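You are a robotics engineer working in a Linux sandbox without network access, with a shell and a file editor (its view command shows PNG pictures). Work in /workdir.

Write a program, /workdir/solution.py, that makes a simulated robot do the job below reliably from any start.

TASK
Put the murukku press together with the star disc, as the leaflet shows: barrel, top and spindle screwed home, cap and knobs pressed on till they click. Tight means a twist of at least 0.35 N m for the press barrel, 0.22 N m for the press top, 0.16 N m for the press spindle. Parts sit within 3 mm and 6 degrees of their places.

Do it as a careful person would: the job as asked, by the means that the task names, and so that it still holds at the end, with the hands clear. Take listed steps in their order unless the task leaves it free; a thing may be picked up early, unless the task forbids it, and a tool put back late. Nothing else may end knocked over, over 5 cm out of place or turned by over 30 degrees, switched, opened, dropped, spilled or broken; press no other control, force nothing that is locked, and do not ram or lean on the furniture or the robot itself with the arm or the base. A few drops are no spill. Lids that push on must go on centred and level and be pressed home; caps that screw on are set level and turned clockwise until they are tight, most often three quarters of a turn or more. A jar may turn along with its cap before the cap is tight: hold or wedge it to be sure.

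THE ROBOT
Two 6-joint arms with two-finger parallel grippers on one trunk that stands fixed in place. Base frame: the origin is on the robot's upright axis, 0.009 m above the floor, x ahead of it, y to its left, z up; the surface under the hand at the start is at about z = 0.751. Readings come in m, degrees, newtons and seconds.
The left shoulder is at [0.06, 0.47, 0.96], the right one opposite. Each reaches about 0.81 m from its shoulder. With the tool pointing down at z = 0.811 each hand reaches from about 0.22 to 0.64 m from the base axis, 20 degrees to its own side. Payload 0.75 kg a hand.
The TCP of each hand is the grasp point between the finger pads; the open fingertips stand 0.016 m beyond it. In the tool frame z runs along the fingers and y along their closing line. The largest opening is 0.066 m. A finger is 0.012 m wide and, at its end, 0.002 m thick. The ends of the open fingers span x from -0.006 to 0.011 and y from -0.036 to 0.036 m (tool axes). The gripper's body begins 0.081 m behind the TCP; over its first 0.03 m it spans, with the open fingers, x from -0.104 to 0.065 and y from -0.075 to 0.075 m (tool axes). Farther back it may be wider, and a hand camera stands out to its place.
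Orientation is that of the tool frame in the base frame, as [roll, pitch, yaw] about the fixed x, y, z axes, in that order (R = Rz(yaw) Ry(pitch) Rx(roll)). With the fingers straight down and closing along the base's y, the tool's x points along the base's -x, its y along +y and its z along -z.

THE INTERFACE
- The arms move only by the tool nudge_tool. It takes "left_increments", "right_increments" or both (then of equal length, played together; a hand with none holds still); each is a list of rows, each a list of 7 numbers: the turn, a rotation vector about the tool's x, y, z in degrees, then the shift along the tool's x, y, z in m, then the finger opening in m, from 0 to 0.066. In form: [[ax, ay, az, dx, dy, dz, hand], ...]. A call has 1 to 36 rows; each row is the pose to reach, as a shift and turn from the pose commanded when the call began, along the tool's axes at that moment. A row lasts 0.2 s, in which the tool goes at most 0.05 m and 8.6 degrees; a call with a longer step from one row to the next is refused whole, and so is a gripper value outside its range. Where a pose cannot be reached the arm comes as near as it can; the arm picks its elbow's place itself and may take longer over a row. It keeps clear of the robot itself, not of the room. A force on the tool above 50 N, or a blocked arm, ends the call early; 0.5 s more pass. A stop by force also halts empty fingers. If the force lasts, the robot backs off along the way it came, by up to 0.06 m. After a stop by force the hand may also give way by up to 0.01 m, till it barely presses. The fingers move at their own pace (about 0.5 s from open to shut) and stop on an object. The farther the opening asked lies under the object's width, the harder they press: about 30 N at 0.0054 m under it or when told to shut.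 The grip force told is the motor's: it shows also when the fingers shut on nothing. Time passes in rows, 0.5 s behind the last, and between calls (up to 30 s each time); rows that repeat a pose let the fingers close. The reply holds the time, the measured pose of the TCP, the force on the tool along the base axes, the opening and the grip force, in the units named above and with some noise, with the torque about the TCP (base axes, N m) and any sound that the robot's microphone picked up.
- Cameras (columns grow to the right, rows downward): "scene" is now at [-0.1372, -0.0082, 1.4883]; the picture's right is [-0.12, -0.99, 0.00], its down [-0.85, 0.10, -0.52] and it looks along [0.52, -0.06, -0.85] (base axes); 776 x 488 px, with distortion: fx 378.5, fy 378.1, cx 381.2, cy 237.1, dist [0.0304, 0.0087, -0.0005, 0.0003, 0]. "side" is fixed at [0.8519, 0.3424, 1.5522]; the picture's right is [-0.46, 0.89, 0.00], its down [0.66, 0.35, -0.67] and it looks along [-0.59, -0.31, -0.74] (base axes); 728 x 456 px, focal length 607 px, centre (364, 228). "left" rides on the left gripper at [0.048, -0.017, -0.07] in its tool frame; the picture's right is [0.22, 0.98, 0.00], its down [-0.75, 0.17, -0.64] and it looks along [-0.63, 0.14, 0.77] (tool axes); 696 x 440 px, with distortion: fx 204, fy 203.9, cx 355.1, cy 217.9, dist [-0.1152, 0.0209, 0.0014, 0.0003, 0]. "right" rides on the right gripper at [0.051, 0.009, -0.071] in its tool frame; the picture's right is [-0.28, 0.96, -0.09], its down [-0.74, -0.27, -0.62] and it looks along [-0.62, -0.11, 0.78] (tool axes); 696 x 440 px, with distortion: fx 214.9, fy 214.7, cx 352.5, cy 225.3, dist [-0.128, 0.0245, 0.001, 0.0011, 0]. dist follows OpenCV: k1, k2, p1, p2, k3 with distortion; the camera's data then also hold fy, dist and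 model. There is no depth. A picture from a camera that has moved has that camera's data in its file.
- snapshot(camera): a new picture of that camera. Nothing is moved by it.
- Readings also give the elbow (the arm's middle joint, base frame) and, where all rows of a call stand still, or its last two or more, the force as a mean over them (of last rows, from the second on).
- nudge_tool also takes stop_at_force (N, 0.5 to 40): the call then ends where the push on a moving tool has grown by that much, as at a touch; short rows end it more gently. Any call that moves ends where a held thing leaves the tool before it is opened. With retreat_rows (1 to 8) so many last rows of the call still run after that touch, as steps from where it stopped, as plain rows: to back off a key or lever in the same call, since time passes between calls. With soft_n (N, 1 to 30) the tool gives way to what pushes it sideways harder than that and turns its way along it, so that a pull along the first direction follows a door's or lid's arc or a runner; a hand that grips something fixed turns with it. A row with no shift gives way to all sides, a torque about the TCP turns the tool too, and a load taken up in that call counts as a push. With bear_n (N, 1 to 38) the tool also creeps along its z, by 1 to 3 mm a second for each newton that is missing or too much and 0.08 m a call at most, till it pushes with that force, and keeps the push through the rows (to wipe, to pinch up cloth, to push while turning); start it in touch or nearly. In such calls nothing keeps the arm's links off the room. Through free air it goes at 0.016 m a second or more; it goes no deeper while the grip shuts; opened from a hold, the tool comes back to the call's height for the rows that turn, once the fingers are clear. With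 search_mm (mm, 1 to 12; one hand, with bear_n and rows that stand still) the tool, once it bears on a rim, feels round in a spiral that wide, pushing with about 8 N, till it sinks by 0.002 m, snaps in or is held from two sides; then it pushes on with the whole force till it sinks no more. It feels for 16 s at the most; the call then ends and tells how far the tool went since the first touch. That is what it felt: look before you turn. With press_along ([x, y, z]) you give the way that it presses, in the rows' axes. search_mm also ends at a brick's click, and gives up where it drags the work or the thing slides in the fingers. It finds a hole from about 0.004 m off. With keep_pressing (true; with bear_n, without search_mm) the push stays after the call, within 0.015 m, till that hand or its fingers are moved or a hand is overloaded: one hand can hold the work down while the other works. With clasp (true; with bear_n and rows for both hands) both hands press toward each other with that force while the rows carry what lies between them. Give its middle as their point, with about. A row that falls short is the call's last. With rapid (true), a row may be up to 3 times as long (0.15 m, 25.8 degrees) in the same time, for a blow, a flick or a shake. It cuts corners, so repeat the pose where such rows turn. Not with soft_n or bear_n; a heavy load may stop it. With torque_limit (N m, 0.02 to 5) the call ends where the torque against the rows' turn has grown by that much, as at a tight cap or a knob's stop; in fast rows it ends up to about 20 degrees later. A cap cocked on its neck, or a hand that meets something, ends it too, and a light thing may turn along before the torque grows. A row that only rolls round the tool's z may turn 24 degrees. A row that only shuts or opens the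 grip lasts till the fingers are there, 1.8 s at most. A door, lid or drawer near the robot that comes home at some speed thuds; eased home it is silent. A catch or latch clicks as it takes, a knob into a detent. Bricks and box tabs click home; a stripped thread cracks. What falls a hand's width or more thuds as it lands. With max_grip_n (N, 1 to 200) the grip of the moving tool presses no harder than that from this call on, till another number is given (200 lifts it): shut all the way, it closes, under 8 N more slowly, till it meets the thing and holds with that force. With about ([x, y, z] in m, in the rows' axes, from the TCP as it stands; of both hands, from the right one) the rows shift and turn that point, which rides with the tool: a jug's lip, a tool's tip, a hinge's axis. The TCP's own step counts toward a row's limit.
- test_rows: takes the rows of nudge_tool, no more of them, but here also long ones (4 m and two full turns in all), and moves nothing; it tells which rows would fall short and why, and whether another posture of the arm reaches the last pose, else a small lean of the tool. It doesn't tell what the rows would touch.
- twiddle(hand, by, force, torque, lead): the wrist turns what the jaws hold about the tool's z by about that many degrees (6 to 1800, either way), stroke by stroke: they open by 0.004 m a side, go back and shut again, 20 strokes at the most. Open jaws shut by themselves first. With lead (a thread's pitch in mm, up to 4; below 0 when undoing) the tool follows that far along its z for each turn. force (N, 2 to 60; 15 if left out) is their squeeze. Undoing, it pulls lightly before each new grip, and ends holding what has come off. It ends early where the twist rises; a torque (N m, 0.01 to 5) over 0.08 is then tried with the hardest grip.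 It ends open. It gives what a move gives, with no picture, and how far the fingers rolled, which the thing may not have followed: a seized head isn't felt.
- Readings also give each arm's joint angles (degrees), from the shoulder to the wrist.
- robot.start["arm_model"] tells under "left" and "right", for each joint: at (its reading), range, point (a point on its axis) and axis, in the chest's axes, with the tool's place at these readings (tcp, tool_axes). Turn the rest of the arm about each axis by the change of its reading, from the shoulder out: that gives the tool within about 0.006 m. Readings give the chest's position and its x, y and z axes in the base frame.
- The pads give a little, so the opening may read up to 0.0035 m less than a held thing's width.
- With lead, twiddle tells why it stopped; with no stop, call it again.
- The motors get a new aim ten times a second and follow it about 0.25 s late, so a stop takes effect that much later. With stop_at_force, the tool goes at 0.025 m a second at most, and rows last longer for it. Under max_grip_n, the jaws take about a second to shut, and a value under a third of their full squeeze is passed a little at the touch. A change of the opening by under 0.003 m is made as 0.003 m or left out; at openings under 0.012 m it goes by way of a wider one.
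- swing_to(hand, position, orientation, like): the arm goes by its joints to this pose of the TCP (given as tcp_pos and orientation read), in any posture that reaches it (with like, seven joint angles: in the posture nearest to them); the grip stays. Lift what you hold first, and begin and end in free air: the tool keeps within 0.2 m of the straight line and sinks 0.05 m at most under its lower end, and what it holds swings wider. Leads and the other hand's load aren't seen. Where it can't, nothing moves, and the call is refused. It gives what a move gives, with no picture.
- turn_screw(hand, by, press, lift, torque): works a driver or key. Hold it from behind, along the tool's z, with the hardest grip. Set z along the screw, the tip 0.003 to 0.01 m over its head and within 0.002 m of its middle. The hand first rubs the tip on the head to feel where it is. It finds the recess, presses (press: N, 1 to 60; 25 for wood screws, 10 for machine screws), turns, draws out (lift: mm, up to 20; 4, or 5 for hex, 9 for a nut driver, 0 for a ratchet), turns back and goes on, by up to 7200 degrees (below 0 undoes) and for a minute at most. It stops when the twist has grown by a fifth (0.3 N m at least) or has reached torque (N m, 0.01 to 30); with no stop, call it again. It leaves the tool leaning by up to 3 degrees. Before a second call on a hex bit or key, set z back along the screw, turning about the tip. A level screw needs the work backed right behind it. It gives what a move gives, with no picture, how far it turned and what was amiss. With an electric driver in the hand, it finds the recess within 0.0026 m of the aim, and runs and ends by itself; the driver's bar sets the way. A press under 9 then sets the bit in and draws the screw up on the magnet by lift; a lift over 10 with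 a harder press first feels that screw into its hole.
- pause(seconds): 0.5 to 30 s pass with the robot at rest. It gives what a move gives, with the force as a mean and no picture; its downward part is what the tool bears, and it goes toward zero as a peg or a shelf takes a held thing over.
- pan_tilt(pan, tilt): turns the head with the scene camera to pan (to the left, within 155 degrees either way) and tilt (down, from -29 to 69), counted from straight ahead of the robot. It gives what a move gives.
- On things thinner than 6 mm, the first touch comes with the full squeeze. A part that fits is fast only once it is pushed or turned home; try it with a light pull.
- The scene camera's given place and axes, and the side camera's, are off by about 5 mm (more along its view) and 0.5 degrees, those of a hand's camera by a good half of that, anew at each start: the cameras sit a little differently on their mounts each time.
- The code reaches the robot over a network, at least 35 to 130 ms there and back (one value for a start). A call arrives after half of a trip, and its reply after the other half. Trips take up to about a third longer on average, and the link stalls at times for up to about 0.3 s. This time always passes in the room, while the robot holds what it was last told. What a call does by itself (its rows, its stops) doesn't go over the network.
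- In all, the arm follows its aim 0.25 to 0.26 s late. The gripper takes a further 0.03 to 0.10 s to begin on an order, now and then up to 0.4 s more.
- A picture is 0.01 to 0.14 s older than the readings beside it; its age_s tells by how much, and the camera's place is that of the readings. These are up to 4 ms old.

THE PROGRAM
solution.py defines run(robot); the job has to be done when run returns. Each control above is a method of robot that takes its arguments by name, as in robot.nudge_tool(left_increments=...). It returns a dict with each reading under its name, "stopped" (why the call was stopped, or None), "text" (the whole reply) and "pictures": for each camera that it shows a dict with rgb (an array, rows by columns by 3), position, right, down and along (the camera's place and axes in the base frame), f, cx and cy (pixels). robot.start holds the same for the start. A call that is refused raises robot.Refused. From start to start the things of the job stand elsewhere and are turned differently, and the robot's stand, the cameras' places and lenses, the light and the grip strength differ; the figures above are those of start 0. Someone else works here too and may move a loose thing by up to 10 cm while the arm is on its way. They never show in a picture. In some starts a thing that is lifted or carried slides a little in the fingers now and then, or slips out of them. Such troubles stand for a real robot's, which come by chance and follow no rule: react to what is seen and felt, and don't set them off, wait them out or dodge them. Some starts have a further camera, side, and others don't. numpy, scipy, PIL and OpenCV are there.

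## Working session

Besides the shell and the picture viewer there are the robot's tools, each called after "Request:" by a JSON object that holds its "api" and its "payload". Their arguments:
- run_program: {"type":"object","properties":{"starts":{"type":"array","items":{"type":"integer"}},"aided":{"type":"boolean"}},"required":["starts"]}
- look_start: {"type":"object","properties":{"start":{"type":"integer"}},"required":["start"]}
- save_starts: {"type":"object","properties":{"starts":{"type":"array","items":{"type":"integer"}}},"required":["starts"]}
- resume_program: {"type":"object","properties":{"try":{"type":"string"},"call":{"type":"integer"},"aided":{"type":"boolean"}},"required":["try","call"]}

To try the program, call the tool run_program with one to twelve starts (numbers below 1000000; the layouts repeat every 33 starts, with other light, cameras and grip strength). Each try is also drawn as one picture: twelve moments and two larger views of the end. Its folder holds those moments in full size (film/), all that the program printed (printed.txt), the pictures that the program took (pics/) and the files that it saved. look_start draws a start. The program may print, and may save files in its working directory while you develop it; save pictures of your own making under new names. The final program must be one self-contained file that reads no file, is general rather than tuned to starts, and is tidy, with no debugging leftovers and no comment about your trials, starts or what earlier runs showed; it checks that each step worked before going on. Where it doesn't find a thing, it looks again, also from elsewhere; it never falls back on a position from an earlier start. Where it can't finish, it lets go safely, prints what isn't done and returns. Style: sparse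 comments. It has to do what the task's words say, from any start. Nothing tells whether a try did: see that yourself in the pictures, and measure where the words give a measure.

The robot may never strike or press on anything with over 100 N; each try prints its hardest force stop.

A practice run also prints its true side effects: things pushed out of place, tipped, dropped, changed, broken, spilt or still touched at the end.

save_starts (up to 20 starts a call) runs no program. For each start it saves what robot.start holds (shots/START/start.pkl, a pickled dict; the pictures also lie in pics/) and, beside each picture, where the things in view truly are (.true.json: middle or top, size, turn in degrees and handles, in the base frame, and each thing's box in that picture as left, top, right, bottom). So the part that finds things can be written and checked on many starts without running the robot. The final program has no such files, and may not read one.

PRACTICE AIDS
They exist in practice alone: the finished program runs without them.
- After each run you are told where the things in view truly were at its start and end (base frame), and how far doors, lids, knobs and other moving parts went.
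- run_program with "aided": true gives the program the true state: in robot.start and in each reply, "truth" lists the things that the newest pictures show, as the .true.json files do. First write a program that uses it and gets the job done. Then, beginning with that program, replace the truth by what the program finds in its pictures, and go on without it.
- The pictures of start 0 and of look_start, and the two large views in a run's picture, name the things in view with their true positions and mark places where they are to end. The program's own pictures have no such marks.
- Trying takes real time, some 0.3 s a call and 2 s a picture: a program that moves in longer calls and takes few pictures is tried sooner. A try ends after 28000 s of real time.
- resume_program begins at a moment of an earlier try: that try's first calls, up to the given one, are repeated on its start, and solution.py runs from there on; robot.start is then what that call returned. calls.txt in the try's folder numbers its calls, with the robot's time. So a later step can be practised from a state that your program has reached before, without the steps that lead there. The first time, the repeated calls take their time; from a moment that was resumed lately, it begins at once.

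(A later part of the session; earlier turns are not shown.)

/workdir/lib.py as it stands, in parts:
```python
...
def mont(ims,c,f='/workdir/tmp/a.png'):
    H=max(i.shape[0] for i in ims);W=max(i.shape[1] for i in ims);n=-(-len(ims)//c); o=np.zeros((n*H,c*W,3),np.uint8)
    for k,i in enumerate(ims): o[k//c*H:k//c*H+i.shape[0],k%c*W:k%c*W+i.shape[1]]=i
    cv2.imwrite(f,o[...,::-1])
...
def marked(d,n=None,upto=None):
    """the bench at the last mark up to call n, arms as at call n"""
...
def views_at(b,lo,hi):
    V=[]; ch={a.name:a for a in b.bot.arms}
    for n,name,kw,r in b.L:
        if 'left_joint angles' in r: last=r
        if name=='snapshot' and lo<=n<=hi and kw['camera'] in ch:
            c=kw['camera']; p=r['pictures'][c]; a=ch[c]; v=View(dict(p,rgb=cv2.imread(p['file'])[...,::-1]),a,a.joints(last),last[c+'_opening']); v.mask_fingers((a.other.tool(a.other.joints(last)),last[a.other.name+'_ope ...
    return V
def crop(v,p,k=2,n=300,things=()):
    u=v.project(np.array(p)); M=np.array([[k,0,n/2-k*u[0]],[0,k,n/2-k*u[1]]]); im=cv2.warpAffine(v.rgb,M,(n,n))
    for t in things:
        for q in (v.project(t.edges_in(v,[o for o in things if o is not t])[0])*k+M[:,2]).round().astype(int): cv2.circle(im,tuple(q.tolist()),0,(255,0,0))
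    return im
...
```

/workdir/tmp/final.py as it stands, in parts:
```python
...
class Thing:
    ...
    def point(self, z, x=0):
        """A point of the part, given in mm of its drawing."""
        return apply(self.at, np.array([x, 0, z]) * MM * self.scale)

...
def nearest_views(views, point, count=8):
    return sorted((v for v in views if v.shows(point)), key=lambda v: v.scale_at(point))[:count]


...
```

Request:
{"api": "run_program", "payload": {"starts": [141,166,181,174,167,168,171,175,177,178,180,183]}}

```text
start 141: the program ran to its end; ended at 1776 s after 1085 calls; force stops 0; side effects: none; picture: runs/047_start141/film.png
truly, at the start (base frame, m): press stand middle [0.47, -0.009, 0.791], turned -98.0 degrees; star disc middle [0.41, 0.216, 0.772], turned 77.0 degrees; press piston middle [0.509, 0.37, 0.79], turned -142.0 degrees; cross handle middle [0.559, -0.348, 0.765], turned 57.0 degrees; press barrel middle [0.494, 0.233, 0.788], turned 25.0 degrees; press top middle [0.506, 0.124, 0.777], turned -124.0 degrees; press spindle middle [0.384, -0.388, 0.763], turned -145.0 degrees; spindle cap middle [0.343, -0.303, 0.759], turned -131.0 degrees; wooden knob middle [0.338, 0.01, 0.765], turned -1.0 degrees; wooden knob middle [0.59, -0.139, 0.764], turned 59.0 degrees; ribbon disc middle [0.408, 0.132, 0.771], turned -90.0 degrees; pinhole disc middle [0.407, 0.298, 0.772], turned -90.0 degrees; disc board middle [0.458, 0.215, 0.762], turned -90.0 degrees; spindle board middle [0.461, -0.215, 0.772], turned -90.0 degrees; murukku leaflet middle [0.655, 0.119, 0.886], turned -90.0 degrees
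truly, at the end (base frame, m): press stand middle [0.471, -0.019, 0.791], turned -111.0 degrees; star disc middle [0.471, -0.019, 0.819], turned -34.0 degrees; press piston middle [0.471, -0.019, 0.857], turned 108.0 degrees; cross handle middle [0.471, -0.019, 0.968], turned 23.0 degrees; press barrel middle [0.471, -0.019, 0.858], turned -90.0 degrees; press top middle [0.471, -0.019, 0.9], turned 58.0 degrees; press spindle middle [0.471, -0.019, 0.934], turned -35.0 degrees; spindle cap middle [0.471, -0.019, 0.974], turned -57.0 degrees; wooden knob middle [0.52, 0.002, 0.98], turned 109.0 degrees; wooden knob middle [0.422, -0.039, 0.98], turned -150.0 degrees; press lever middle [0.515, 0.675, 0.821], turned to -0.0 degrees (shut 0.0, open 140.0); pinhole disc middle [0.407, 0.298, 0.772], turned -90.0 degrees; press plate middle [0.48, 0.681, 0.786], turned to -0.0 degrees (shut 0.0, open 112.0); puri press middle [0.48, 0.683, 0.787], turned -102.0 degrees; bottle cap middle [0.617, -0.484, 0.771], turned -71.0 degrees
truly, parts that move: press lever turns from 0 (shut) to 140 (open) degrees: -0 at the start, -0 to -0 on the way, -0 at the end; press plate turns from 0 (shut) to 112 (open) degrees: -0 at the start, -0 to -0 on the way, -0 at the end
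piston: stopped in row 8 (left hand): the held thing left the tool; the commanded pose is now the measured one

start 166: the program ran to its end; ended at 1688 s after 952 calls; force stops 0; side effects: none; picture: runs/047_start166/film.png
truly, at the start (base frame, m): press stand middle [0.407, 0.057, 0.798], turned -95.0 degrees; star disc middle [0.378, 0.277, 0.775], turned 87.0 degrees; press piston middle [0.468, 0.286, 0.803], turned -93.0 degrees; cross handle middle [0.42, -0.091, 0.779], turned 39.0 degrees; press barrel middle [0.475, 0.385, 0.789], turned -26.0 degrees; press top middle [0.472, 0.199, 0.782], turned 104.0 degrees; press spindle middle [0.377, -0.281, 0.774], turned -163.0 degrees; spindle cap middle [0.461, -0.318, 0.764], turned 63.0 degrees; wooden knob middle [0.474, -0.25, 0.778], turned 82.0 degrees; wooden knob middle [0.347, -0.046, 0.778], turned 152.0 degrees; spindle board middle [0.415, -0.163, 0.777], turned -99.0 degrees; ribbon disc middle [0.368, 0.204, 0.774], turned -95.0 degrees; disc board middle [0.423, 0.273, 0.765], turned -95.0 degrees; pinhole disc middle [0.382, 0.352, 0.775], turned -95.0 degrees; murukku leaflet middle [0.624, 0.166, 0.89], turned -92.0 degrees
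truly, at the end (base frame, m): press stand middle [0.395, 0.057, 0.798], turned -113.0 degrees; star disc middle [0.396, 0.057, 0.826], turned -72.0 degrees; press piston middle [0.396, 0.057, 0.866], turned 159.0 degrees; cross handle middle [0.395, 0.057, 0.982], turned 62.0 degrees; press barrel middle [0.395, 0.057, 0.867], turned 53.0 degrees; press top middle [0.395, 0.057, 0.911], turned -63.0 degrees; press spindle middle [0.395, 0.057, 0.946], turned 65.0 degrees; spindle cap middle [0.395, 0.057, 0.988], turned 24.0 degrees; wooden knob middle [0.421, 0.106, 0.994], turned -99.0 degrees; wooden knob middle [0.369, 0.008, 0.994], turned -112.0 degrees; pinhole disc middle [0.383, 0.352, 0.775], turned -95.0 degrees; press lever middle [0.496, 0.713, 0.825], turned to -0.0 degrees (shut 0.0, open 140.0); bottle cap middle [0.562, -0.451, 0.776], turned -56.0 degrees; disc board middle [0.423, 0.273, 0.765], turned -95.0 degrees; press plate middle [0.473, 0.739, 0.791], turned to -0.0 degrees (shut 0.0, open 112.0); puri press middle [0.473, 0.74, 0.791], turned -140.0 degrees
truly, parts that move: press lever turns from 0 (shut) to 140 (open) degrees: -0 at the start, -0 to -0 on the way, -0 at the end; press plate turns from 0 (shut) to 112 (open) degrees: -0 at the start, -0 to -0 on the way, -0 at the end

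start 181: the program ran to its end; ended at 1983 s after 1284 calls; force stops 0; side effects: none; picture: runs/047_start181/film.png
truly, at the start (base frame, m): press stand middle [0.539, -0.042, 0.808], turned -80.0 degrees; star disc middle [0.438, 0.151, 0.787], turned -50.0 degrees; press piston middle [0.53, 0.158, 0.814], turned 91.0 degrees; cross handle middle [0.672, -0.276, 0.789], turned 137.0 degrees; press barrel middle [0.477, 0.316, 0.795], turned 131.0 degrees; press top middle [0.556, 0.094, 0.793], turned -175.0 degrees; press spindle middle [0.481, -0.268, 0.782], turned 5.0 degrees; spindle cap middle [0.43, -0.079, 0.774], turned 117.0 degrees; wooden knob middle [0.497, -0.185, 0.788], turned 176.0 degrees; wooden knob middle [0.539, -0.402, 0.78], turned 29.0 degrees; pinhole disc middle [0.423, 0.233, 0.787], turned -78.0 degrees; ribbon disc middle [0.456, 0.077, 0.787], turned -78.0 degrees; disc board middle [0.489, 0.165, 0.777], turned -78.0 degrees; murukku leaflet middle [0.702, 0.11, 0.901], turned -78.0 degrees
truly, at the end (base frame, m): press stand middle [0.521, -0.068, 0.808], turned -118.0 degrees; star disc middle [0.523, -0.068, 0.836], turned -40.0 degrees; press piston middle [0.521, -0.067, 0.875], turned 18.0 degrees; cross handle middle [0.672, -0.276, 0.789], turned 137.0 degrees; press barrel middle [0.521, -0.068, 0.876], turned 22.0 degrees; press top middle [0.494, 0.046, 0.789], turned -43.0 degrees; press spindle middle [0.481, -0.268, 0.782], turned 5.0 degrees; spindle cap middle [0.43, -0.079, 0.774], turned 117.0 degrees; wooden knob middle [0.497, -0.185, 0.788], turned 176.0 degrees; wooden knob middle [0.539, -0.402, 0.78], turned 29.0 degrees; press lever middle [0.439, 0.644, 0.835],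 turned to -0.0 degrees (shut 0.0, open 140.0); press plate middle [0.411, 0.624, 0.801], turned to -0.0 degrees (shut 0.0, open 112.0); puri press middle [0.41, 0.624, 0.802], turned -56.0 degrees; pinhole disc middle [0.421, 0.248, 0.787], turned -77.0 degrees
truly, parts that move: press lever turns from 0 (shut) to 140 (open) degrees: -0 at the start, -0 to -0 on the way, -0 at the end; press plate turns from 0 (shut) to 112 (open) degrees: -0 at the start, -0 to -0 on the way, -0 at the end
top: it slipped out of the fingers
top: it is not to be seen
top: it is not to be seen
top: it is not to be seen
top: it is not to be seen
top: it is not to be seen
top: it is not to be seen

start 174: the program ran to its end; ended at 1710 s after 1022 calls; force stops 0; side effects: none; picture: runs/047_start174/film.png
truly, at the start (base frame, m): press stand middle [0.47, -0.009, 0.791], turned -98.0 degrees; star disc middle [0.41, 0.216, 0.772], turned 77.0 degrees; press piston middle [0.51, 0.37, 0.79], turned -142.0 degrees; cross handle middle [0.558, -0.348, 0.765], turned 57.0 degrees; press barrel middle [0.494, 0.232, 0.788], turned 25.0 degrees; press top middle [0.506, 0.124, 0.777], turned -124.0 degrees; press spindle middle [0.38, -0.381, 0.763], turned -164.0 degrees; spindle cap middle [0.342, -0.303, 0.759], turned -131.0 degrees; wooden knob middle [0.338, 0.01, 0.765], turned -9.0 degrees; wooden knob middle [0.588, -0.141, 0.764], turned -31.0 degrees; spindle board middle [0.461, -0.215, 0.772], turned -90.0 degrees; ribbon disc middle [0.408, 0.131, 0.771], turned -90.0 degrees; disc board middle [0.458, 0.215, 0.762], turned -90.0 degrees; pinhole disc middle [0.407, 0.298, 0.772], turned -90.0 degrees; murukku leaflet middle [0.655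, 0.118, 0.886], turned -90.0 degrees; bottle cap middle [0.617, -0.484, 0.771], turned -71.0 degrees
truly, at the end (base frame, m): press stand middle [0.463, -0.028, 0.791], turned -157.0 degrees; star disc middle [0.464, -0.028, 0.819], turned -80.0 degrees; press piston middle [0.463, -0.028, 0.857], turned 91.0 degrees; cross handle middle [0.463, -0.028, 0.968], turned -2.0 degrees; press barrel middle [0.463, -0.028, 0.858], turned -69.0 degrees; press top middle [0.463, -0.028, 0.9], turned 67.0 degrees; press spindle middle [0.463, -0.028, 0.934], turned -63.0 degrees; spindle cap middle [0.463, -0.028, 0.974], turned -41.0 degrees; wooden knob middle [0.517, -0.03, 0.98], turned 105.0 degrees; wooden knob middle [0.41, -0.026, 0.98], turned -156.0 degrees; press lever middle [0.515, 0.675, 0.821], turned to -0.0 degrees (shut 0.0, open 140.0); pinhole disc middle [0.407, 0.298, 0.772], turned -90.0 degrees; press plate middle [0.48, 0.681, 0.786], turned to -0.0 degrees (shut 0.0, open 112.0); puri press middle [0.48, 0.682, 0.787], turned -102.0 degrees; bottle cap middle [0.617, -0.484, 0.771], turned -71.0 degrees
truly, parts that move: press lever turns from 0 (shut) to 140 (open) degrees: -0 at the start, -0 to -0 on the way, -0 at the end; press plate turns from 0 (shut) to 112 (open) degrees: -0 at the start, -0 to -0 on the way, -0 at the end

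start 167: the program ran to its end; ended at 1889 s after 1069 calls; force stops 0; side effects: none; picture: runs/047_start167/film.png
truly, at the start (base frame, m): press stand middle [0.43, 0.033, 0.804], turned -79.0 degrees; star disc middle [0.345, 0.22, 0.786], turned -72.0 degrees; press piston middle [0.436, 0.278, 0.811], turned 56.0 degrees; cross handle middle [0.559, -0.279, 0.786], turned -8.0 degrees; press barrel middle [0.367, 0.416, 0.793], turned 108.0 degrees; press top middle [0.445, 0.168, 0.791], turned -19.0 degrees; press spindle middle [0.437, -0.363, 0.776], turned 177.0 degrees; spindle cap middle [0.344, -0.042, 0.772], turned 151.0 degrees; wooden knob middle [0.331, 0.067, 0.777], turned -100.0 degrees; wooden knob middle [0.561, -0.171, 0.786], turned -122.0 degrees; pinhole disc middle [0.334, 0.288, 0.786], turned -80.0 degrees; disc board middle [0.393, 0.225, 0.776], turned -80.0 degrees; ribbon disc middle [0.359, 0.145, 0.786], turned -80.0 degrees; murukku leaflet middle [0.607, 0.164, 0.899], turned -81.0 degrees; spindle board middle [0.483, -0.198, 0.785], turned -92.0 degrees; press lever middle [0.396, 0.69, 0.834], turned to -0.0 degrees (shut 0.0, open 140.0)
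truly, at the end (base frame, m): press stand middle [0.427, 0.037, 0.804], turned -109.0 degrees; star disc middle [0.426, 0.037, 0.83], turned 137.0 degrees; press piston middle [0.426, 0.038, 0.867], turned -77.0 degrees; cross handle middle [0.427, 0.037, 0.975], turned 51.0 degrees; press barrel middle [0.427, 0.037, 0.869], turned 171.0 degrees; press top middle [0.427, 0.037, 0.91], turned 21.0 degrees; press spindle middle [0.427, 0.037, 0.943], turned -129.0 degrees; spindle cap middle [0.427, 0.037, 0.982], turned 138.0 degrees; wooden knob middle [0.459, 0.078, 0.987], turned 96.0 degrees; wooden knob middle [0.394, -0.003, 0.987], turned -120.0 degrees; press lever middle [0.396, 0.69, 0.834], turned to -0.0 degrees (shut 0.0, open 140.0); press plate middle [0.361, 0.685, 0.8], turned to -0.0 degrees (shut 0.0, open 112.0); puri press middle [0.36, 0.686, 0.8], turned -83.0 degrees; pinhole disc middle [0.334, 0.288, 0.786], turned -80.0 degrees; disc board middle [0.393, 0.225, 0.776], turned -80.0 degrees
truly, parts that move: press lever turns from 0 (shut) to 140 (open) degrees: -0 at the start, -0 to -0 on the way, -0 at the end; press plate turns from 0 (shut) to 112 (open) degrees: -0 at the start, -0 to -0 on the way, -0 at the end
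barrel: stopped in row 6 (left hand): the held thing left the tool; the commanded pose is now the measured one

start 168: the program ran to its end; ended at 1669 s after 953 calls; force stops 0; side effects: none; picture: runs/047_start168/film.png
truly, at the start (base frame, m): press stand middle [0.42, -0.053, 0.804], turned -89.0 degrees; star disc middle [0.381, 0.158, 0.783], turned 91.0 degrees; press piston middle [0.448, 0.165, 0.81], turned 83.0 degrees; cross handle middle [0.465, -0.248, 0.786], turned -30.0 degrees; press barrel middle [0.466, 0.337, 0.793], turned 140.0 degrees; press top middle [0.461, 0.077, 0.79], turned -162.0 degrees; press spindle middle [0.484, -0.201, 0.784], turned 17.0 degrees; spindle cap middle [0.308, 0.021, 0.772], turned 123.0 degrees; wooden knob middle [0.273, -0.349, 0.782], turned 179.0 degrees; wooden knob middle [0.319, -0.423, 0.777], turned -47.0 degrees; spindle board middle [0.401, -0.283, 0.785], turned -100.0 degrees; ribbon disc middle [0.377, 0.091, 0.783], turned -95.0 degrees; disc board middle [0.43, 0.16, 0.774], turned -95.0 degrees; pinhole disc middle [0.389, 0.236, 0.783], turned -95.0 degrees; murukku leaflet middle [0.618, 0.046, 0.899], turned -95.0 degrees; big kneading bowl middle [0.743, -0.278, 0.825], turned -95.0 degrees
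truly, at the end (base frame, m): press stand middle [0.417, -0.05, 0.804], turned -125.0 degrees; star disc middle [0.418, -0.051, 0.832], turned -38.0 degrees; press piston middle [0.417, -0.05, 0.87], turned 17.0 degrees; cross handle middle [0.417, -0.05, 0.981], turned -168.0 degrees; press barrel middle [0.417, -0.05, 0.871], turned -136.0 degrees; press top middle [0.417, -0.05, 0.913], turned 61.0 degrees; press spindle middle [0.417, -0.05, 0.947], turned 73.0 degrees; spindle cap middle [0.417, -0.05, 0.987], turned 144.0 degrees; wooden knob middle [0.365, -0.061, 0.993], turned -4.0 degrees; wooden knob middle [0.47, -0.039, 0.993], turned 6.0 degrees; press lever middle [0.539, 0.612, 0.833], turned to -0.0 degrees (shut 0.0, open 140.0); press plate middle [0.505, 0.62, 0.799], turned to -0.0 degrees (shut 0.0, open 112.0); bottle cap middle [0.515, -0.559, 0.784], turned 13.0 degrees; puri press middle [0.505, 0.622, 0.8], turned -107.0 degrees; spindle board middle [0.401, -0.283, 0.785], turned -100.0 degrees; pinhole disc middle [0.389, 0.236, 0.783], turned -95.0 degrees
truly, parts that move: press lever turns from 0 (shut) to 140 (open) degrees: -0 at the start, -0 to -0 on the way, -0 at the end; press plate turns from 0 (shut) to 112 (open) degrees: -0 at the start, -0 to -0 on the way, -0 at the end

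start 171: the program ran to its end; ended at 1721 s after 1025 calls; force stops 0; side effects: none; picture: runs/047_start171/film.png
truly, at the start (base frame, m): press stand middle [0.423, 0.034, 0.793], turned -95.0 degrees; star disc middle [0.373, 0.252, 0.772], turned 77.0 degrees; press piston middle [0.491, 0.217, 0.798], turned 92.0 degrees; cross handle middle [0.42, -0.31, 0.774], turned 94.0 degrees; press barrel middle [0.5, 0.3, 0.8], turned 1.0 degrees; press top middle [0.453, 0.168, 0.778], turned -162.0 degrees; press spindle middle [0.317, -0.151, 0.771], turned -133.0 degrees; spindle cap middle [0.31, 0.224, 0.76], turned 15.0 degrees; wooden knob middle [0.517, -0.275, 0.766], turned -179.0 degrees; wooden knob middle [0.277, -0.306, 0.766], turned -140.0 degrees; spindle board middle [0.392, -0.187, 0.773], turned -96.0 degrees; ribbon disc middle [0.369, 0.167, 0.772], turned -95.0 degrees; disc board middle [0.429, 0.243, 0.762], turned -95.0 degrees; pinhole disc middle [0.383, 0.328, 0.772], turned -95.0 degrees; murukku leaflet middle [0.617, 0.128, 0.887], turned -95.0 degrees; big kneading bowl middle [0.741, -0.196, 0.811], turned -95.0 degrees
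truly, at the end (base frame, m): press stand middle [0.426, 0.037, 0.793], turned -126.0 degrees; star disc middle [0.425, 0.036, 0.82], turned -92.0 degrees; press piston middle [0.425, 0.037, 0.858], turned 99.0 degrees; cross handle middle [0.426, 0.037, 0.969], turned 20.0 degrees; press barrel middle [0.426, 0.037, 0.859], turned -71.0 degrees; press top middle [0.426, 0.037, 0.901], turned -157.0 degrees; press spindle middle [0.426, 0.037, 0.935], turned -103.0 degrees; spindle cap middle [0.426, 0.037, 0.975], turned 139.0 degrees; wooden knob middle [0.376, 0.019, 0.981], turned -163.0 degrees; wooden knob middle [0.476, 0.055, 0.981], turned 137.0 degrees; pinhole disc middle [0.383, 0.328, 0.772], turned -95.0 degrees; bottle cap middle [0.521, -0.49, 0.772], turned -13.0 degrees; press lever middle [0.534, 0.685, 0.822], turned to -0.0 degrees (shut 0.0, open 140.0); press plate middle [0.499, 0.691, 0.788], turned to -0.0 degrees (shut 0.0, open 112.0); puri press middle [0.499, 0.693, 0.788], turned -102.0 degrees; disc board middle [0.429, 0.243, 0.762], turned -95.0 degrees
truly, parts that move: press lever turns from 0 (shut) to 140 (open) degrees: -0 at the start, -0 to -0 on the way, -0 at the end; press plate turns from 0 (shut) to 112 (open) degrees: -0 at the start, -0 to -0 on the way, -0 at the end

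start 175: the program ran to its end; ended at 2203 s after 1352 calls; force stops 0; side effects: none; picture: runs/047_start175/film.png
truly, at the start (base frame, m): press stand middle [0.508, 0.048, 0.803], turned -98.0 degrees; star disc middle [0.4, 0.248, 0.785], turned -73.0 degrees; press piston middle [0.482, 0.266, 0.81], turned -87.0 degrees; cross handle middle [0.629, -0.203, 0.785], turned 6.0 degrees; press barrel middle [0.405, 0.413, 0.792], turned 5.0 degrees; press top middle [0.489, 0.2, 0.79], turned -130.0 degrees; press spindle middle [0.455, -0.265, 0.775], turned -94.0 degrees; spindle cap middle [0.512, -0.363, 0.771], turned 59.0 degrees; wooden knob middle [0.424, -0.114, 0.776], turned -3.0 degrees; wooden knob middle [0.558, -0.238, 0.785], turned -16.0 degrees; ribbon disc middle [0.422, 0.176, 0.785], turned -78.0 degrees; pinhole disc middle [0.389, 0.323, 0.785], turned -78.0 degrees; disc board middle [0.453, 0.259, 0.775], turned -78.0 degrees; spindle board middle [0.556, -0.152, 0.784], turned -88.0 degrees; murukku leaflet middle [0.666, 0.206, 0.898], turned -78.0 degrees
truly, at the end (base frame, m): press stand middle [0.481, 0.064, 0.803], turned -136.0 degrees; star disc middle [0.481, 0.062, 0.829], turned 139.0 degrees; press piston middle [0.481, 0.063, 0.866], turned -60.0 degrees; cross handle middle [0.481, 0.064, 0.974], turned 59.0 degrees; press barrel middle [0.481, 0.064, 0.867], turned -50.0 degrees; press top middle [0.481, 0.064, 0.908], turned -29.0 degrees; press spindle middle [0.481, 0.064, 0.941], turned -61.0 degrees; spindle cap middle [0.481, 0.064, 0.981], turned 156.0 degrees; wooden knob middle [0.507, 0.109, 0.985], turned -138.0 degrees; wooden knob middle [0.455, 0.019, 0.985], turned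 -177.0 degrees; press lever middle [0.427, 0.717, 0.833], turned to -0.0 degrees (shut 0.0, open 140.0); pinhole disc middle [0.39, 0.323, 0.785], turned -78.0 degrees; press plate middle [0.393, 0.71, 0.799], turned to -0.0 degrees (shut 0.0, open 112.0); puri press middle [0.392, 0.711, 0.799], turned -80.0 degrees; disc board middle [0.453, 0.259, 0.775], turned -78.0 degrees
truly, parts that move: press lever turns from 0 (shut) to 140 (open) degrees: -0 at the start, -0 to -0 on the way, -0 at the end; press plate turns from 0 (shut) to 112 (open) degrees: -0 at the start, -0 to -0 on the way, -0 at the end
barrel: stopped in row 8 (left hand): the held thing left the tool; the commanded pose is now the measured one
spindle: stopped in row 6 (right hand): the held thing left the tool; the commanded pose is now the measured one

start 177: the program ran to its end; ended at 2438 s after 1439 calls; force stops 0; side effects: none; picture: runs/047_start177/film.png
truly, at the start (base frame, m): press stand middle [0.435, 0.034, 0.807], turned -92.0 degrees; star disc middle [0.362, 0.245, 0.787], turned -91.0 degrees; press piston middle [0.43, 0.309, 0.814], turned 137.0 degrees; cross handle middle [0.383, -0.169, 0.787], turned -110.0 degrees; press barrel middle [0.358, 0.402, 0.796], turned 147.0 degrees; press top middle [0.447, 0.17, 0.793], turned -68.0 degrees; press spindle middle [0.482, -0.093, 0.787], turned 82.0 degrees; spindle cap middle [0.528, -0.072, 0.783], turned 119.0 degrees; wooden knob middle [0.604, -0.22, 0.78], turned 4.0 degrees; wooden knob middle [0.508, -0.28, 0.788], turned -172.0 degrees; ribbon disc middle [0.37, 0.172, 0.787], turned -86.0 degrees; disc board middle [0.417, 0.252, 0.777], turned -86.0 degrees; pinhole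 disc middle [0.359, 0.325, 0.787], turned -86.0 degrees; spindle board middle [0.49, -0.187, 0.788], turned -81.0 degrees; murukku leaflet middle [0.629, 0.172, 0.901], turned -84.0 degrees
truly, at the end (base frame, m): press stand middle [0.431, 0.044, 0.807], turned -158.0 degrees; star disc middle [0.432, 0.043, 0.835], turned 69.0 degrees; press piston middle [0.431, 0.044, 0.874], turned 138.0 degrees; cross handle middle [0.431, 0.044, 0.987], turned -167.0 degrees; press barrel middle [0.431, 0.044, 0.875], turned 139.0 degrees; press top middle [0.431, 0.044, 0.918], turned 30.0 degrees; press spindle middle [0.431, 0.044, 0.953], turned -165.0 degrees; spindle cap middle [0.431, 0.044, 0.993], turned 90.0 degrees; wooden knob middle [0.378, 0.032, 0.999], turned 11.0 degrees; wooden knob middle [0.484, 0.056, 0.999], turned -126.0 degrees; pinhole disc middle [0.359, 0.325, 0.787], turned -86.0 degrees; press lever middle [0.432, 0.721, 0.836], turned to -0.0 degrees (shut 0.0, open 140.0); press plate middle [0.397, 0.723, 0.802], turned to -0.0 degrees (shut 0.0, open 112.0); puri press middle [0.396, 0.724, 0.802], turned -96.0 degrees; disc board middle [0.417, 0.252, 0.777], turned -86.0 degrees; ribbon disc middle [0.37, 0.172, 0.787], turned -86.0 degrees
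truly, parts that move: press lever turns from 0 (shut) to 140 (open) degrees: -0 at the start, -0 to -0 on the way, -0 at the end; press plate turns from 0 (shut) to 112 (open) degrees: -0 at the start, -0 to -0 on the way, -0 at the end

start 178: the program ran to its end; ended at 1813 s after 1006 calls; force stops 0; side effects: none; picture: runs/047_start178/film.png
truly, at the start (base frame, m): press stand middle [0.448, -0.121, 0.792], turned -107.0 degrees; star disc middle [0.428, 0.108, 0.772], turned -120.0 degrees; press piston middle [0.501, 0.1, 0.798], turned -48.0 degrees; cross handle middle [0.336, -0.459, 0.766], turned 173.0 degrees; press barrel middle [0.517, 0.179, 0.789], turned -170.0 degrees; press top middle [0.518, 0.038, 0.778], turned -177.0 degrees; press spindle middle [0.35, -0.09, 0.764], turned -148.0 degrees; spindle cap middle [0.511, -0.462, 0.761], turned -49.0 degrees; wooden knob middle [0.379, -0.268, 0.774], turned -123.0 degrees; wooden knob middle [0.302, -0.261, 0.766], turned -73.0 degrees; ribbon disc middle [0.417, 0.032, 0.772], turned -100.0 degrees; pinhole disc middle [0.442, 0.179, 0.772], turned -100.0 degrees; spindle board middle [0.413, -0.323, 0.773], turned -90.0 degrees; disc board middle [0.476, 0.098, 0.763], turned -100.0 degrees; murukku leaflet middle [0.654, -0.032, 0.887], turned -100.0 degrees
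truly, at the end (base frame, m): press stand middle [0.445, -0.123, 0.792], turned -166.0 degrees; star disc middle [0.446, -0.122, 0.819], turned 124.0 degrees; press piston middle [0.445, -0.123, 0.856], turned -12.0 degrees; cross handle middle [0.445, -0.122, 0.964], turned 29.0 degrees; press barrel middle [0.445, -0.123, 0.857], turned -158.0 degrees; press top middle [0.445, -0.123, 0.898], turned -73.0 degrees; press spindle middle [0.445, -0.123, 0.931], turned 30.0 degrees; spindle cap middle [0.445, -0.123, 0.97], turned 44.0 degrees; wooden knob middle [0.4, -0.148, 0.975], turned -146.0 degrees; wooden knob middle [0.491, -0.097, 0.975], turned -72.0 degrees; spindle board middle [0.413, -0.323, 0.773], turned -90.0 degrees; bottle cap middle [0.508, -0.641, 0.773], turned -25.0 degrees; press plate middle [0.596, 0.555, 0.788], turned to -0.0 degrees (shut 0.0, open 112.0); press lever middle [0.629, 0.565, 0.822], turned to -0.0 degrees (shut 0.0, open 140.0); puri press middle [0.595, 0.556, 0.789], turned -75.0 degrees
truly, parts that move: press plate turns from 0 (shut) to 112 (open) degrees: -0 at the start, -0 to -0 on the way, -0 at the end; press lever turns from 0 (shut) to 140 (open) degrees: -0 at the start, -0 to -0 on the way, -0 at the end

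start 180: the program ran to its end; ended at 2062 s after 1213 calls; force stops 6, the hardest at 54 N; side effects: mp handle is still touched; picture: runs/047_start180/film.png
truly, at the start (base frame, m): press stand middle [0.409, -0.154, 0.801], turned -87.0 degrees; star disc middle [0.374, 0.053, 0.783], turned 108.0 degrees; press piston middle [0.405, 0.226, 0.799], turned 112.0 degrees; cross handle middle [0.302, -0.479, 0.776], turned -79.0 degrees; press barrel middle [0.479, 0.114, 0.808], turned -179.0 degrees; press top middle [0.457, -0.02, 0.788], turned -171.0 degrees; press spindle middle [0.443, -0.28, 0.78], turned 48.0 degrees; spindle cap middle [0.398, -0.345, 0.778], turned -20.0 degrees; wooden knob middle [0.302, -0.272, 0.775], turned -177.0 degrees; wooden knob middle [0.345, -0.532, 0.775], turned 65.0 degrees; pinhole disc middle [0.372, 0.135, 0.783], turned -90.0 degrees; ribbon disc middle [0.371, -0.029, 0.783], turned -90.0 degrees; disc board middle [0.42, 0.053, 0.773], turned -90.0 degrees; murukku leaflet middle [0.617, -0.051, 0.897], turned -91.0 degrees; spindle board middle [0.426, -0.378, 0.783], turned -98.0 degrees
truly, at the end (base frame, m): press stand middle [0.406, -0.155, 0.801], turned -122.0 degrees; star disc middle [0.407, -0.156, 0.827], turned 74.0 degrees; press piston middle [0.406, -0.155, 0.862], turned 21.0 degrees; cross handle middle [0.417, -0.407, 0.829], turned 170.0 degrees; press barrel middle [0.406, -0.155, 0.863], turned -51.0 degrees; press top middle [0.406, -0.155, 0.903], turned -40.0 degrees; press spindle middle [0.406, -0.155, 0.935], turned 35.0 degrees; spindle cap middle [0.399, -0.345, 0.778], turned -19.0 degrees; wooden knob middle [0.302, -0.272, 0.775], turned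 -177.0 degrees; wooden knob middle [0.365, -0.546, 0.775], turned 56.0 degrees; spindle board middle [0.427, -0.378, 0.783], turned -98.0 degrees; bottle cap middle [0.563, -0.651, 0.783], turned -38.0 degrees; press lever middle [0.489, 0.507, 0.832], turned to -0.0 degrees (shut 0.0, open 140.0); press plate middle [0.455, 0.516, 0.798], turned to -0.0 degrees (shut 0.0, open 112.0); puri press middle [0.455, 0.517, 0.799], turned -106.0 degrees; big kneading bowl middle [0.764, -0.365, 0.821], turned -91.0 degrees
truly, parts that move: press lever turns from 0 (shut) to 140 (open) degrees: -0 at the start, -0 to -0 on the way, -0 at the end; press plate turns from 0 (shut) to 112 (open) degrees: -0 at the start, -0 to -0 on the way, -0 at the end
spindle: stopped in row 9 (right hand): the held thing left the tool; the commanded pose is now the measured one
handle: it slipped out of the fingers
handle: stopped in row 18 (right hand): the force on the tool passed its limit at 50 N (the readings are from after the stop); the commanded pose is now the measured one
handle: stopped in row 12 (right hand): the force on the tool passed its limit at 54 N (the readings are from after the stop); the commanded pose is now the measured one
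handle: stopped in row 13 (right hand): the force on the tool passed its limit at 54 N (the readings are from after the stop); the commanded pose is now the measured one
handle: stopped in row 12 (right hand): the force on the tool passed its limit at 53 N (the readings are from after the stop); the commanded pose is now the measured one
handle: stopped in row 11 (right hand): the force on the tool passed its limit at 54 N (the readings are from after the stop); the commanded pose is now the measured one
handle: stopped in row 13 (right hand): the force on the tool passed its limit at 54 N (the readings are from after the stop); the commanded pose is now the measured one

start 183: the program ran to its end; ended at 2666 s after 1605 calls; force stops 0; side effects: none; picture: runs/047_start183/film.png
truly, at the start (base frame, m): press stand middle [0.428, -0.11, 0.8], turned -93.0 degrees; star disc middle [0.379, 0.115, 0.781], turned 82.0 degrees; press piston middle [0.476, 0.133, 0.806], turned 6.0 degrees; cross handle middle [0.507, -0.403, 0.782], turned -150.0 degrees; press barrel middle [0.476, 0.272, 0.789], turned -122.0 degrees; press top middle [0.467, 0.054, 0.786], turned -90.0 degrees; press spindle middle [0.531, -0.326, 0.775], turned 46.0 degrees; spindle cap middle [0.394, -0.486, 0.768], turned -33.0 degrees; wooden knob middle [0.324, -0.14, 0.773], turned 55.0 degrees; wooden knob middle [0.356, -0.328, 0.781], turned 125.0 degrees; ribbon disc middle [0.379, 0.045, 0.781], turned -88.0 degrees; spindle board middle [0.429, -0.321, 0.781], turned -78.0 degrees; pinhole disc middle [0.373, 0.19, 0.781], turned -88.0 degrees; disc board middle [0.427, 0.119, 0.771], turned -88.0 degrees; murukku leaflet middle [0.627, 0.024, 0.895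], turned -88.0 degrees
truly, at the end (base frame, m): press stand middle [0.425, -0.14, 0.8], turned -131.0 degrees; star disc middle [0.425, -0.142, 0.826], turned 79.0 degrees; press piston middle [0.425, -0.14, 0.863], turned 15.0 degrees; cross handle middle [0.425, -0.14, 0.97], turned -143.0 degrees; press barrel middle [0.425, -0.14, 0.864], turned -56.0 degrees; press top middle [0.425, -0.14, 0.905], turned 168.0 degrees; press spindle middle [0.425, -0.14, 0.937], turned -23.0 degrees; spindle cap middle [0.425, -0.14, 0.976], turned -146.0 degrees; wooden knob middle [0.384, -0.171, 0.981], turned -84.0 degrees; wooden knob middle [0.467, -0.109, 0.981], turned -129.0 degrees; press lever middle [0.475, 0.605, 0.83], turned to -0.0 degrees (shut 0.0, open 140.0); press plate middle [0.446, 0.585, 0.796], turned to -0.0 degrees (shut 0.0, open 112.0); puri press middle [0.445, 0.586, 0.796], turned -58.0 degrees; spindle board middle [0.429, -0.324, 0.781], turned -78.0 degrees; bottle cap middle [0.6, -0.589, 0.781], turned -59.0 degrees; pinhole disc middle [0.373, 0.19, 0.781], turned -88.0 degrees
truly, parts that move: press lever turns from 0 (shut) to 140 (open) degrees: -0 at the start, -0 to -0 on the way, -0 at the end; press plate turns from 0 (shut) to 112 (open) degrees: -0 at the start, -0 to -0 on the way, -0 at the end
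disc: it does not sit in its place
disc: it does not sit in its place
disc: it does not sit in its place
disc: it does not sit in its place
disc: it does not sit in its place
disc: it does not sit in its place
spindle: it slipped out of the fingers
spindle: stopped in row 9 (right hand): the held thing left the tool; the commanded pose is now the measured one
```

```bash
cd /workdir && ./ov 047 | cut -c1-420; grep -h "" runs/047*/out.txt | awk '/==== handle/{f=1;printf "| "} /==== [^h]/{f=0} f&&/FORCED/{printf "F "} f&&/INSPECT/{printf "%.1f/%.1f ",$4,$5}'; echo; ./show 047_start181 'watch\|down\|   press\|settled\|twist\|stroke\|push' | sed -n '/==== top/,$p' | grep -v "^disc\|^holder\|^bottle\|^handle\|^cap\|^peg\|^knob\|^spindle\|^stars" | cut -c1-140 | head -30
```

```text
start141: True 121;  0.72; !332 stopped in row 8 (left hand)  the held thing le; True 441;  0.369;  0.277;
start166: True 122;  0.62;  0.453;  0.383;
start167: True 121; !191 stopped in row 6 (left hand)  the held thing le; True 299;  0.523;  0.497;  0.34;
start168: True 121;  0.836;  0.486;  0.461;
start171: True 121;  0.529;  0.464;  0.195;
start174: True 121;  0.534;  0.567;  0.397;
start175: True 121; True 271; !283 stopped in row 8 (left hand)  the held thing le; True 391;  0.721;  0.473; !792 stopped in row 6 (right hand)  the held thing l; True 900;  0.336;
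start177: False 121; False 224; True 326;  0.625; False 618; True 718;  0.399;  0.331;
start178: False 121; True 221;  0.697;  0.425;  0.269;
start180: True 121;  0.592;  0.395; !475 stopped in row 9 (right hand)  the held thing l; True 583;  0.333; STOPPED 723 stopped in row 5 (right hand)  the held thing l; !723 it slipped out of the fingers; False 831; True 931; False 1042; True 1142; !1167 stopped in row 18 (right hand)  the force on t; !1177 stopped in row 12 (right hand)  the force on t; !1186 stopped in row 13 (right hand)  the force on t; !1195 sto
start181: True 121;  0.508; STOPPED 424 stopped in row 21 (left hand)  the held thing l; !424 it slipped out of the fingers; False 533; False 633; !633 it is not to be seen; False 739; True 839; False 951; True 1051; False 1160; False 1260; !1260 it is not to be seen; !1266 it is not to be seen; !1272 it is not to be seen; !1278 it is not to be seen; !1284 it is not to be seen;
start183: True 121; !183 it does not sit in its place; !226 it does not sit in its place; !272 it does not sit in its place; !318 it does not sit in its place; !361 it does not sit in its place; !404 it does not sit in its place;  0.594;  0.4; STOPPED 947 stopped in row 7 (right hand)  the held thing l; !947 it slipped out of the fingers; True 1055; !1077 stopped in row 9 (right hand)  the held thing ; True 1186;  0.
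| -0.2/0.5 | 9.5/1.7 -1.6/1.2 -0.7/1.6 F -0.6/0.6 | -0.2/0.6 | 9.2/3.0 0.7/0.9 F 0.2/0.5 | 9.0/0.0 0.1/0.6 F 0.2/0.0 | 8.7/2.1 -0.3/1.3 F -0.4/0.5 | -0.4/1.0 | 9.9/0.0 0.1/1.1 F -0.1/0.2 | 9.5/1.1 0.5/0.7 F -0.1/0.0 | | 9.7/3.6 0.2/1.2 F 1.1/1.6 
==== top
 grasp 0.895 left (27 26 4) 50 False
 likeliest 0 0.556 0.556 0.556 [-0.7 -0.1 0.2]
 likeliest 0 0.544 0.544 0.544 [ 0. -0.1 -0.1]
 at [0.2 0.5 0.4] 3.8
 grip 0.435
STOPPED 424 stopped in row 21 (left hand): the held thing left the tool; the comma
TROUBLE 424 it slipped out of the fingers
top 0.285
FOUND False 533
top 0.259
FOUND False 633
TROUBLE 633 it is not to be seen
top 0.352
FOUND False 739
top 0.337
FOUND True 839
 grasp 0.825 right (27 26 4) 40 False
 likeliest 0 0.145 0.145 0.146 [ 4.5 0.9 -0.2]
top 0.219
FOUND False 951
top 0.345
FOUND True 1051
 grasp 0.865 left (27 26 4) 50 False
 likeliest 0 0.095 0.095 0.0954 [ 2.9 -2.9 0.2]
top 0.222
FOUND False 1160
top 0.263
FOUND False 1260
TROUBLE 1260 it is not to be seen
```

```bash
cd /workdir && cat tmp/fs.py; cat > tmp/h181.py <<'E'
from lib import *
b=marked('047_start181',533); V=views_at(b,430,533); p=np.array([0.494,0.046,0.789])
ims=[crop(v,p,2.2,250) for v in nearest_views(V,p,4)]
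b=marked('047_start183',183); V=views_at(b,160,410); p=b.press[0].point(68); print([(v.n,v.chain.name[0]) for v in V])
ims+=[crop(v,p,2,250) for v in V[:8]]
mont(ims,4)
E
./py tmp/h181.py; ./show 047_start183 'watch\|down\|   press\|twist\|stroke\|push\|likel' | sed -n '/==== disc/,/==== barrel/p' | cut -c1-100 | tr '\n' ';'
```

```text
"""fs.py run mark lo hi kinds: rerun a search offline"""
from lib import *
import lib, inspect
src=open('src/55_find.py').read()
src=src[src.index("def rated"):src.index("def find_loose")].replace("        found.append(","        kind in SHOW and merit>.3 and print(\"  \",kind,thing.middle/MM,round(thing.tilt/DEG),\"sc %.2f ag %.2f col %.2f afl %.1f => %.2f\"%(score,thing.agreement(near,bench.solids),miscolour(thing,near),afloat/MM,merit))\n        found.append(")
lib.SHOW=sys.argv[5:]; exec(src,vars(lib))
d=sys.argv[1]; b=marked(d,int(sys.argv[2])); V=views_at(b,int(sys.argv[3]),int(sys.argv[4]))
print(lib.find_loose(b,relief_of(b,V),V))
for t in b.loose: print(t.kind,t.middle/MM,round(t.tilt/DEG))
print([x.middle/MM for x in b.boards])
T={}
for v in V:
    for t in v.truth or []: T[t['name'],round(t['centre'][1],2)]=t
print([(k[0],t['centre'],t['tilt']) for k,t in T.items() if any(s in k[0] for s in lib.SHOW)])
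[(160, 'r'), (182, 'l'), (183, 'r'), (201, 'l'), (202, 'r'), (225, 'l'), (226, 'r'), (245, 'l'), (246, 'r'), (271, 'l'), (272, 'r'), (291, 'l'), (292, 'r'), (317, 'l'), (318, 'r'), (337, 'l'), (338, 'r'), (360, 'l'), (361, 'r'), (380, 'l'), (381, 'r'), (403, 'l'), (404, 'r')]
==== disc; grasp 2.37 right (1.2 47.5 3.5) 30 False; at [ 0.6 -0.1 0.2] 2.4; grip -0.227; load 143 [-0.7 -0.2 28.1] 1.67; load 146 [-0. 0.1 12.4] 0.124; settled [-0.3 -0.1 7.6]; INSPECT 160 2.46 -0.918 0 0.686; INSPECT 183 0.982 5.21 2.88 0.592;TROUBLE 183 it does not sit in its place; INSPECT 202 3.16 -0.866 1.23 0.735; INSPECT 226 0.681 4.46 3.41 0.625;TROUBLE 226 it does not sit in its place; INSPECT 246 2.72 -0.797 8.54e-07 0.713; INSPECT 272 2.96 -2.2 8.54e-07 0.658;TROUBLE 272 it does not sit in its place; INSPECT 292 2.41 -0.974 8.54e-07 0.694; INSPECT 318 2.94 -3.09 8.54e-07 0.706;TROUBLE 318 it does not sit in its place; INSPECT 338 2.84 -0.664 8.54e-07 0.741; INSPECT 361 1.73 8.47 2.56 0.55;TROUBLE 361 it does not sit in its place; INSPECT 381 3.03 -0.806 1.21e-06 0.71; INSPECT 404 3.53 -2.85 1.21e-06 0.698;TROUBLE 404 it does not sit in its place; INSPECT 424 2.63 -0.828 1.21e-06 0.709; INSPECT 448 1.19 -0.901 1.21e-06 0.526;MARK disc 454 clock 760 real 1061 cpu 62 mem 336;==== barrel;
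```

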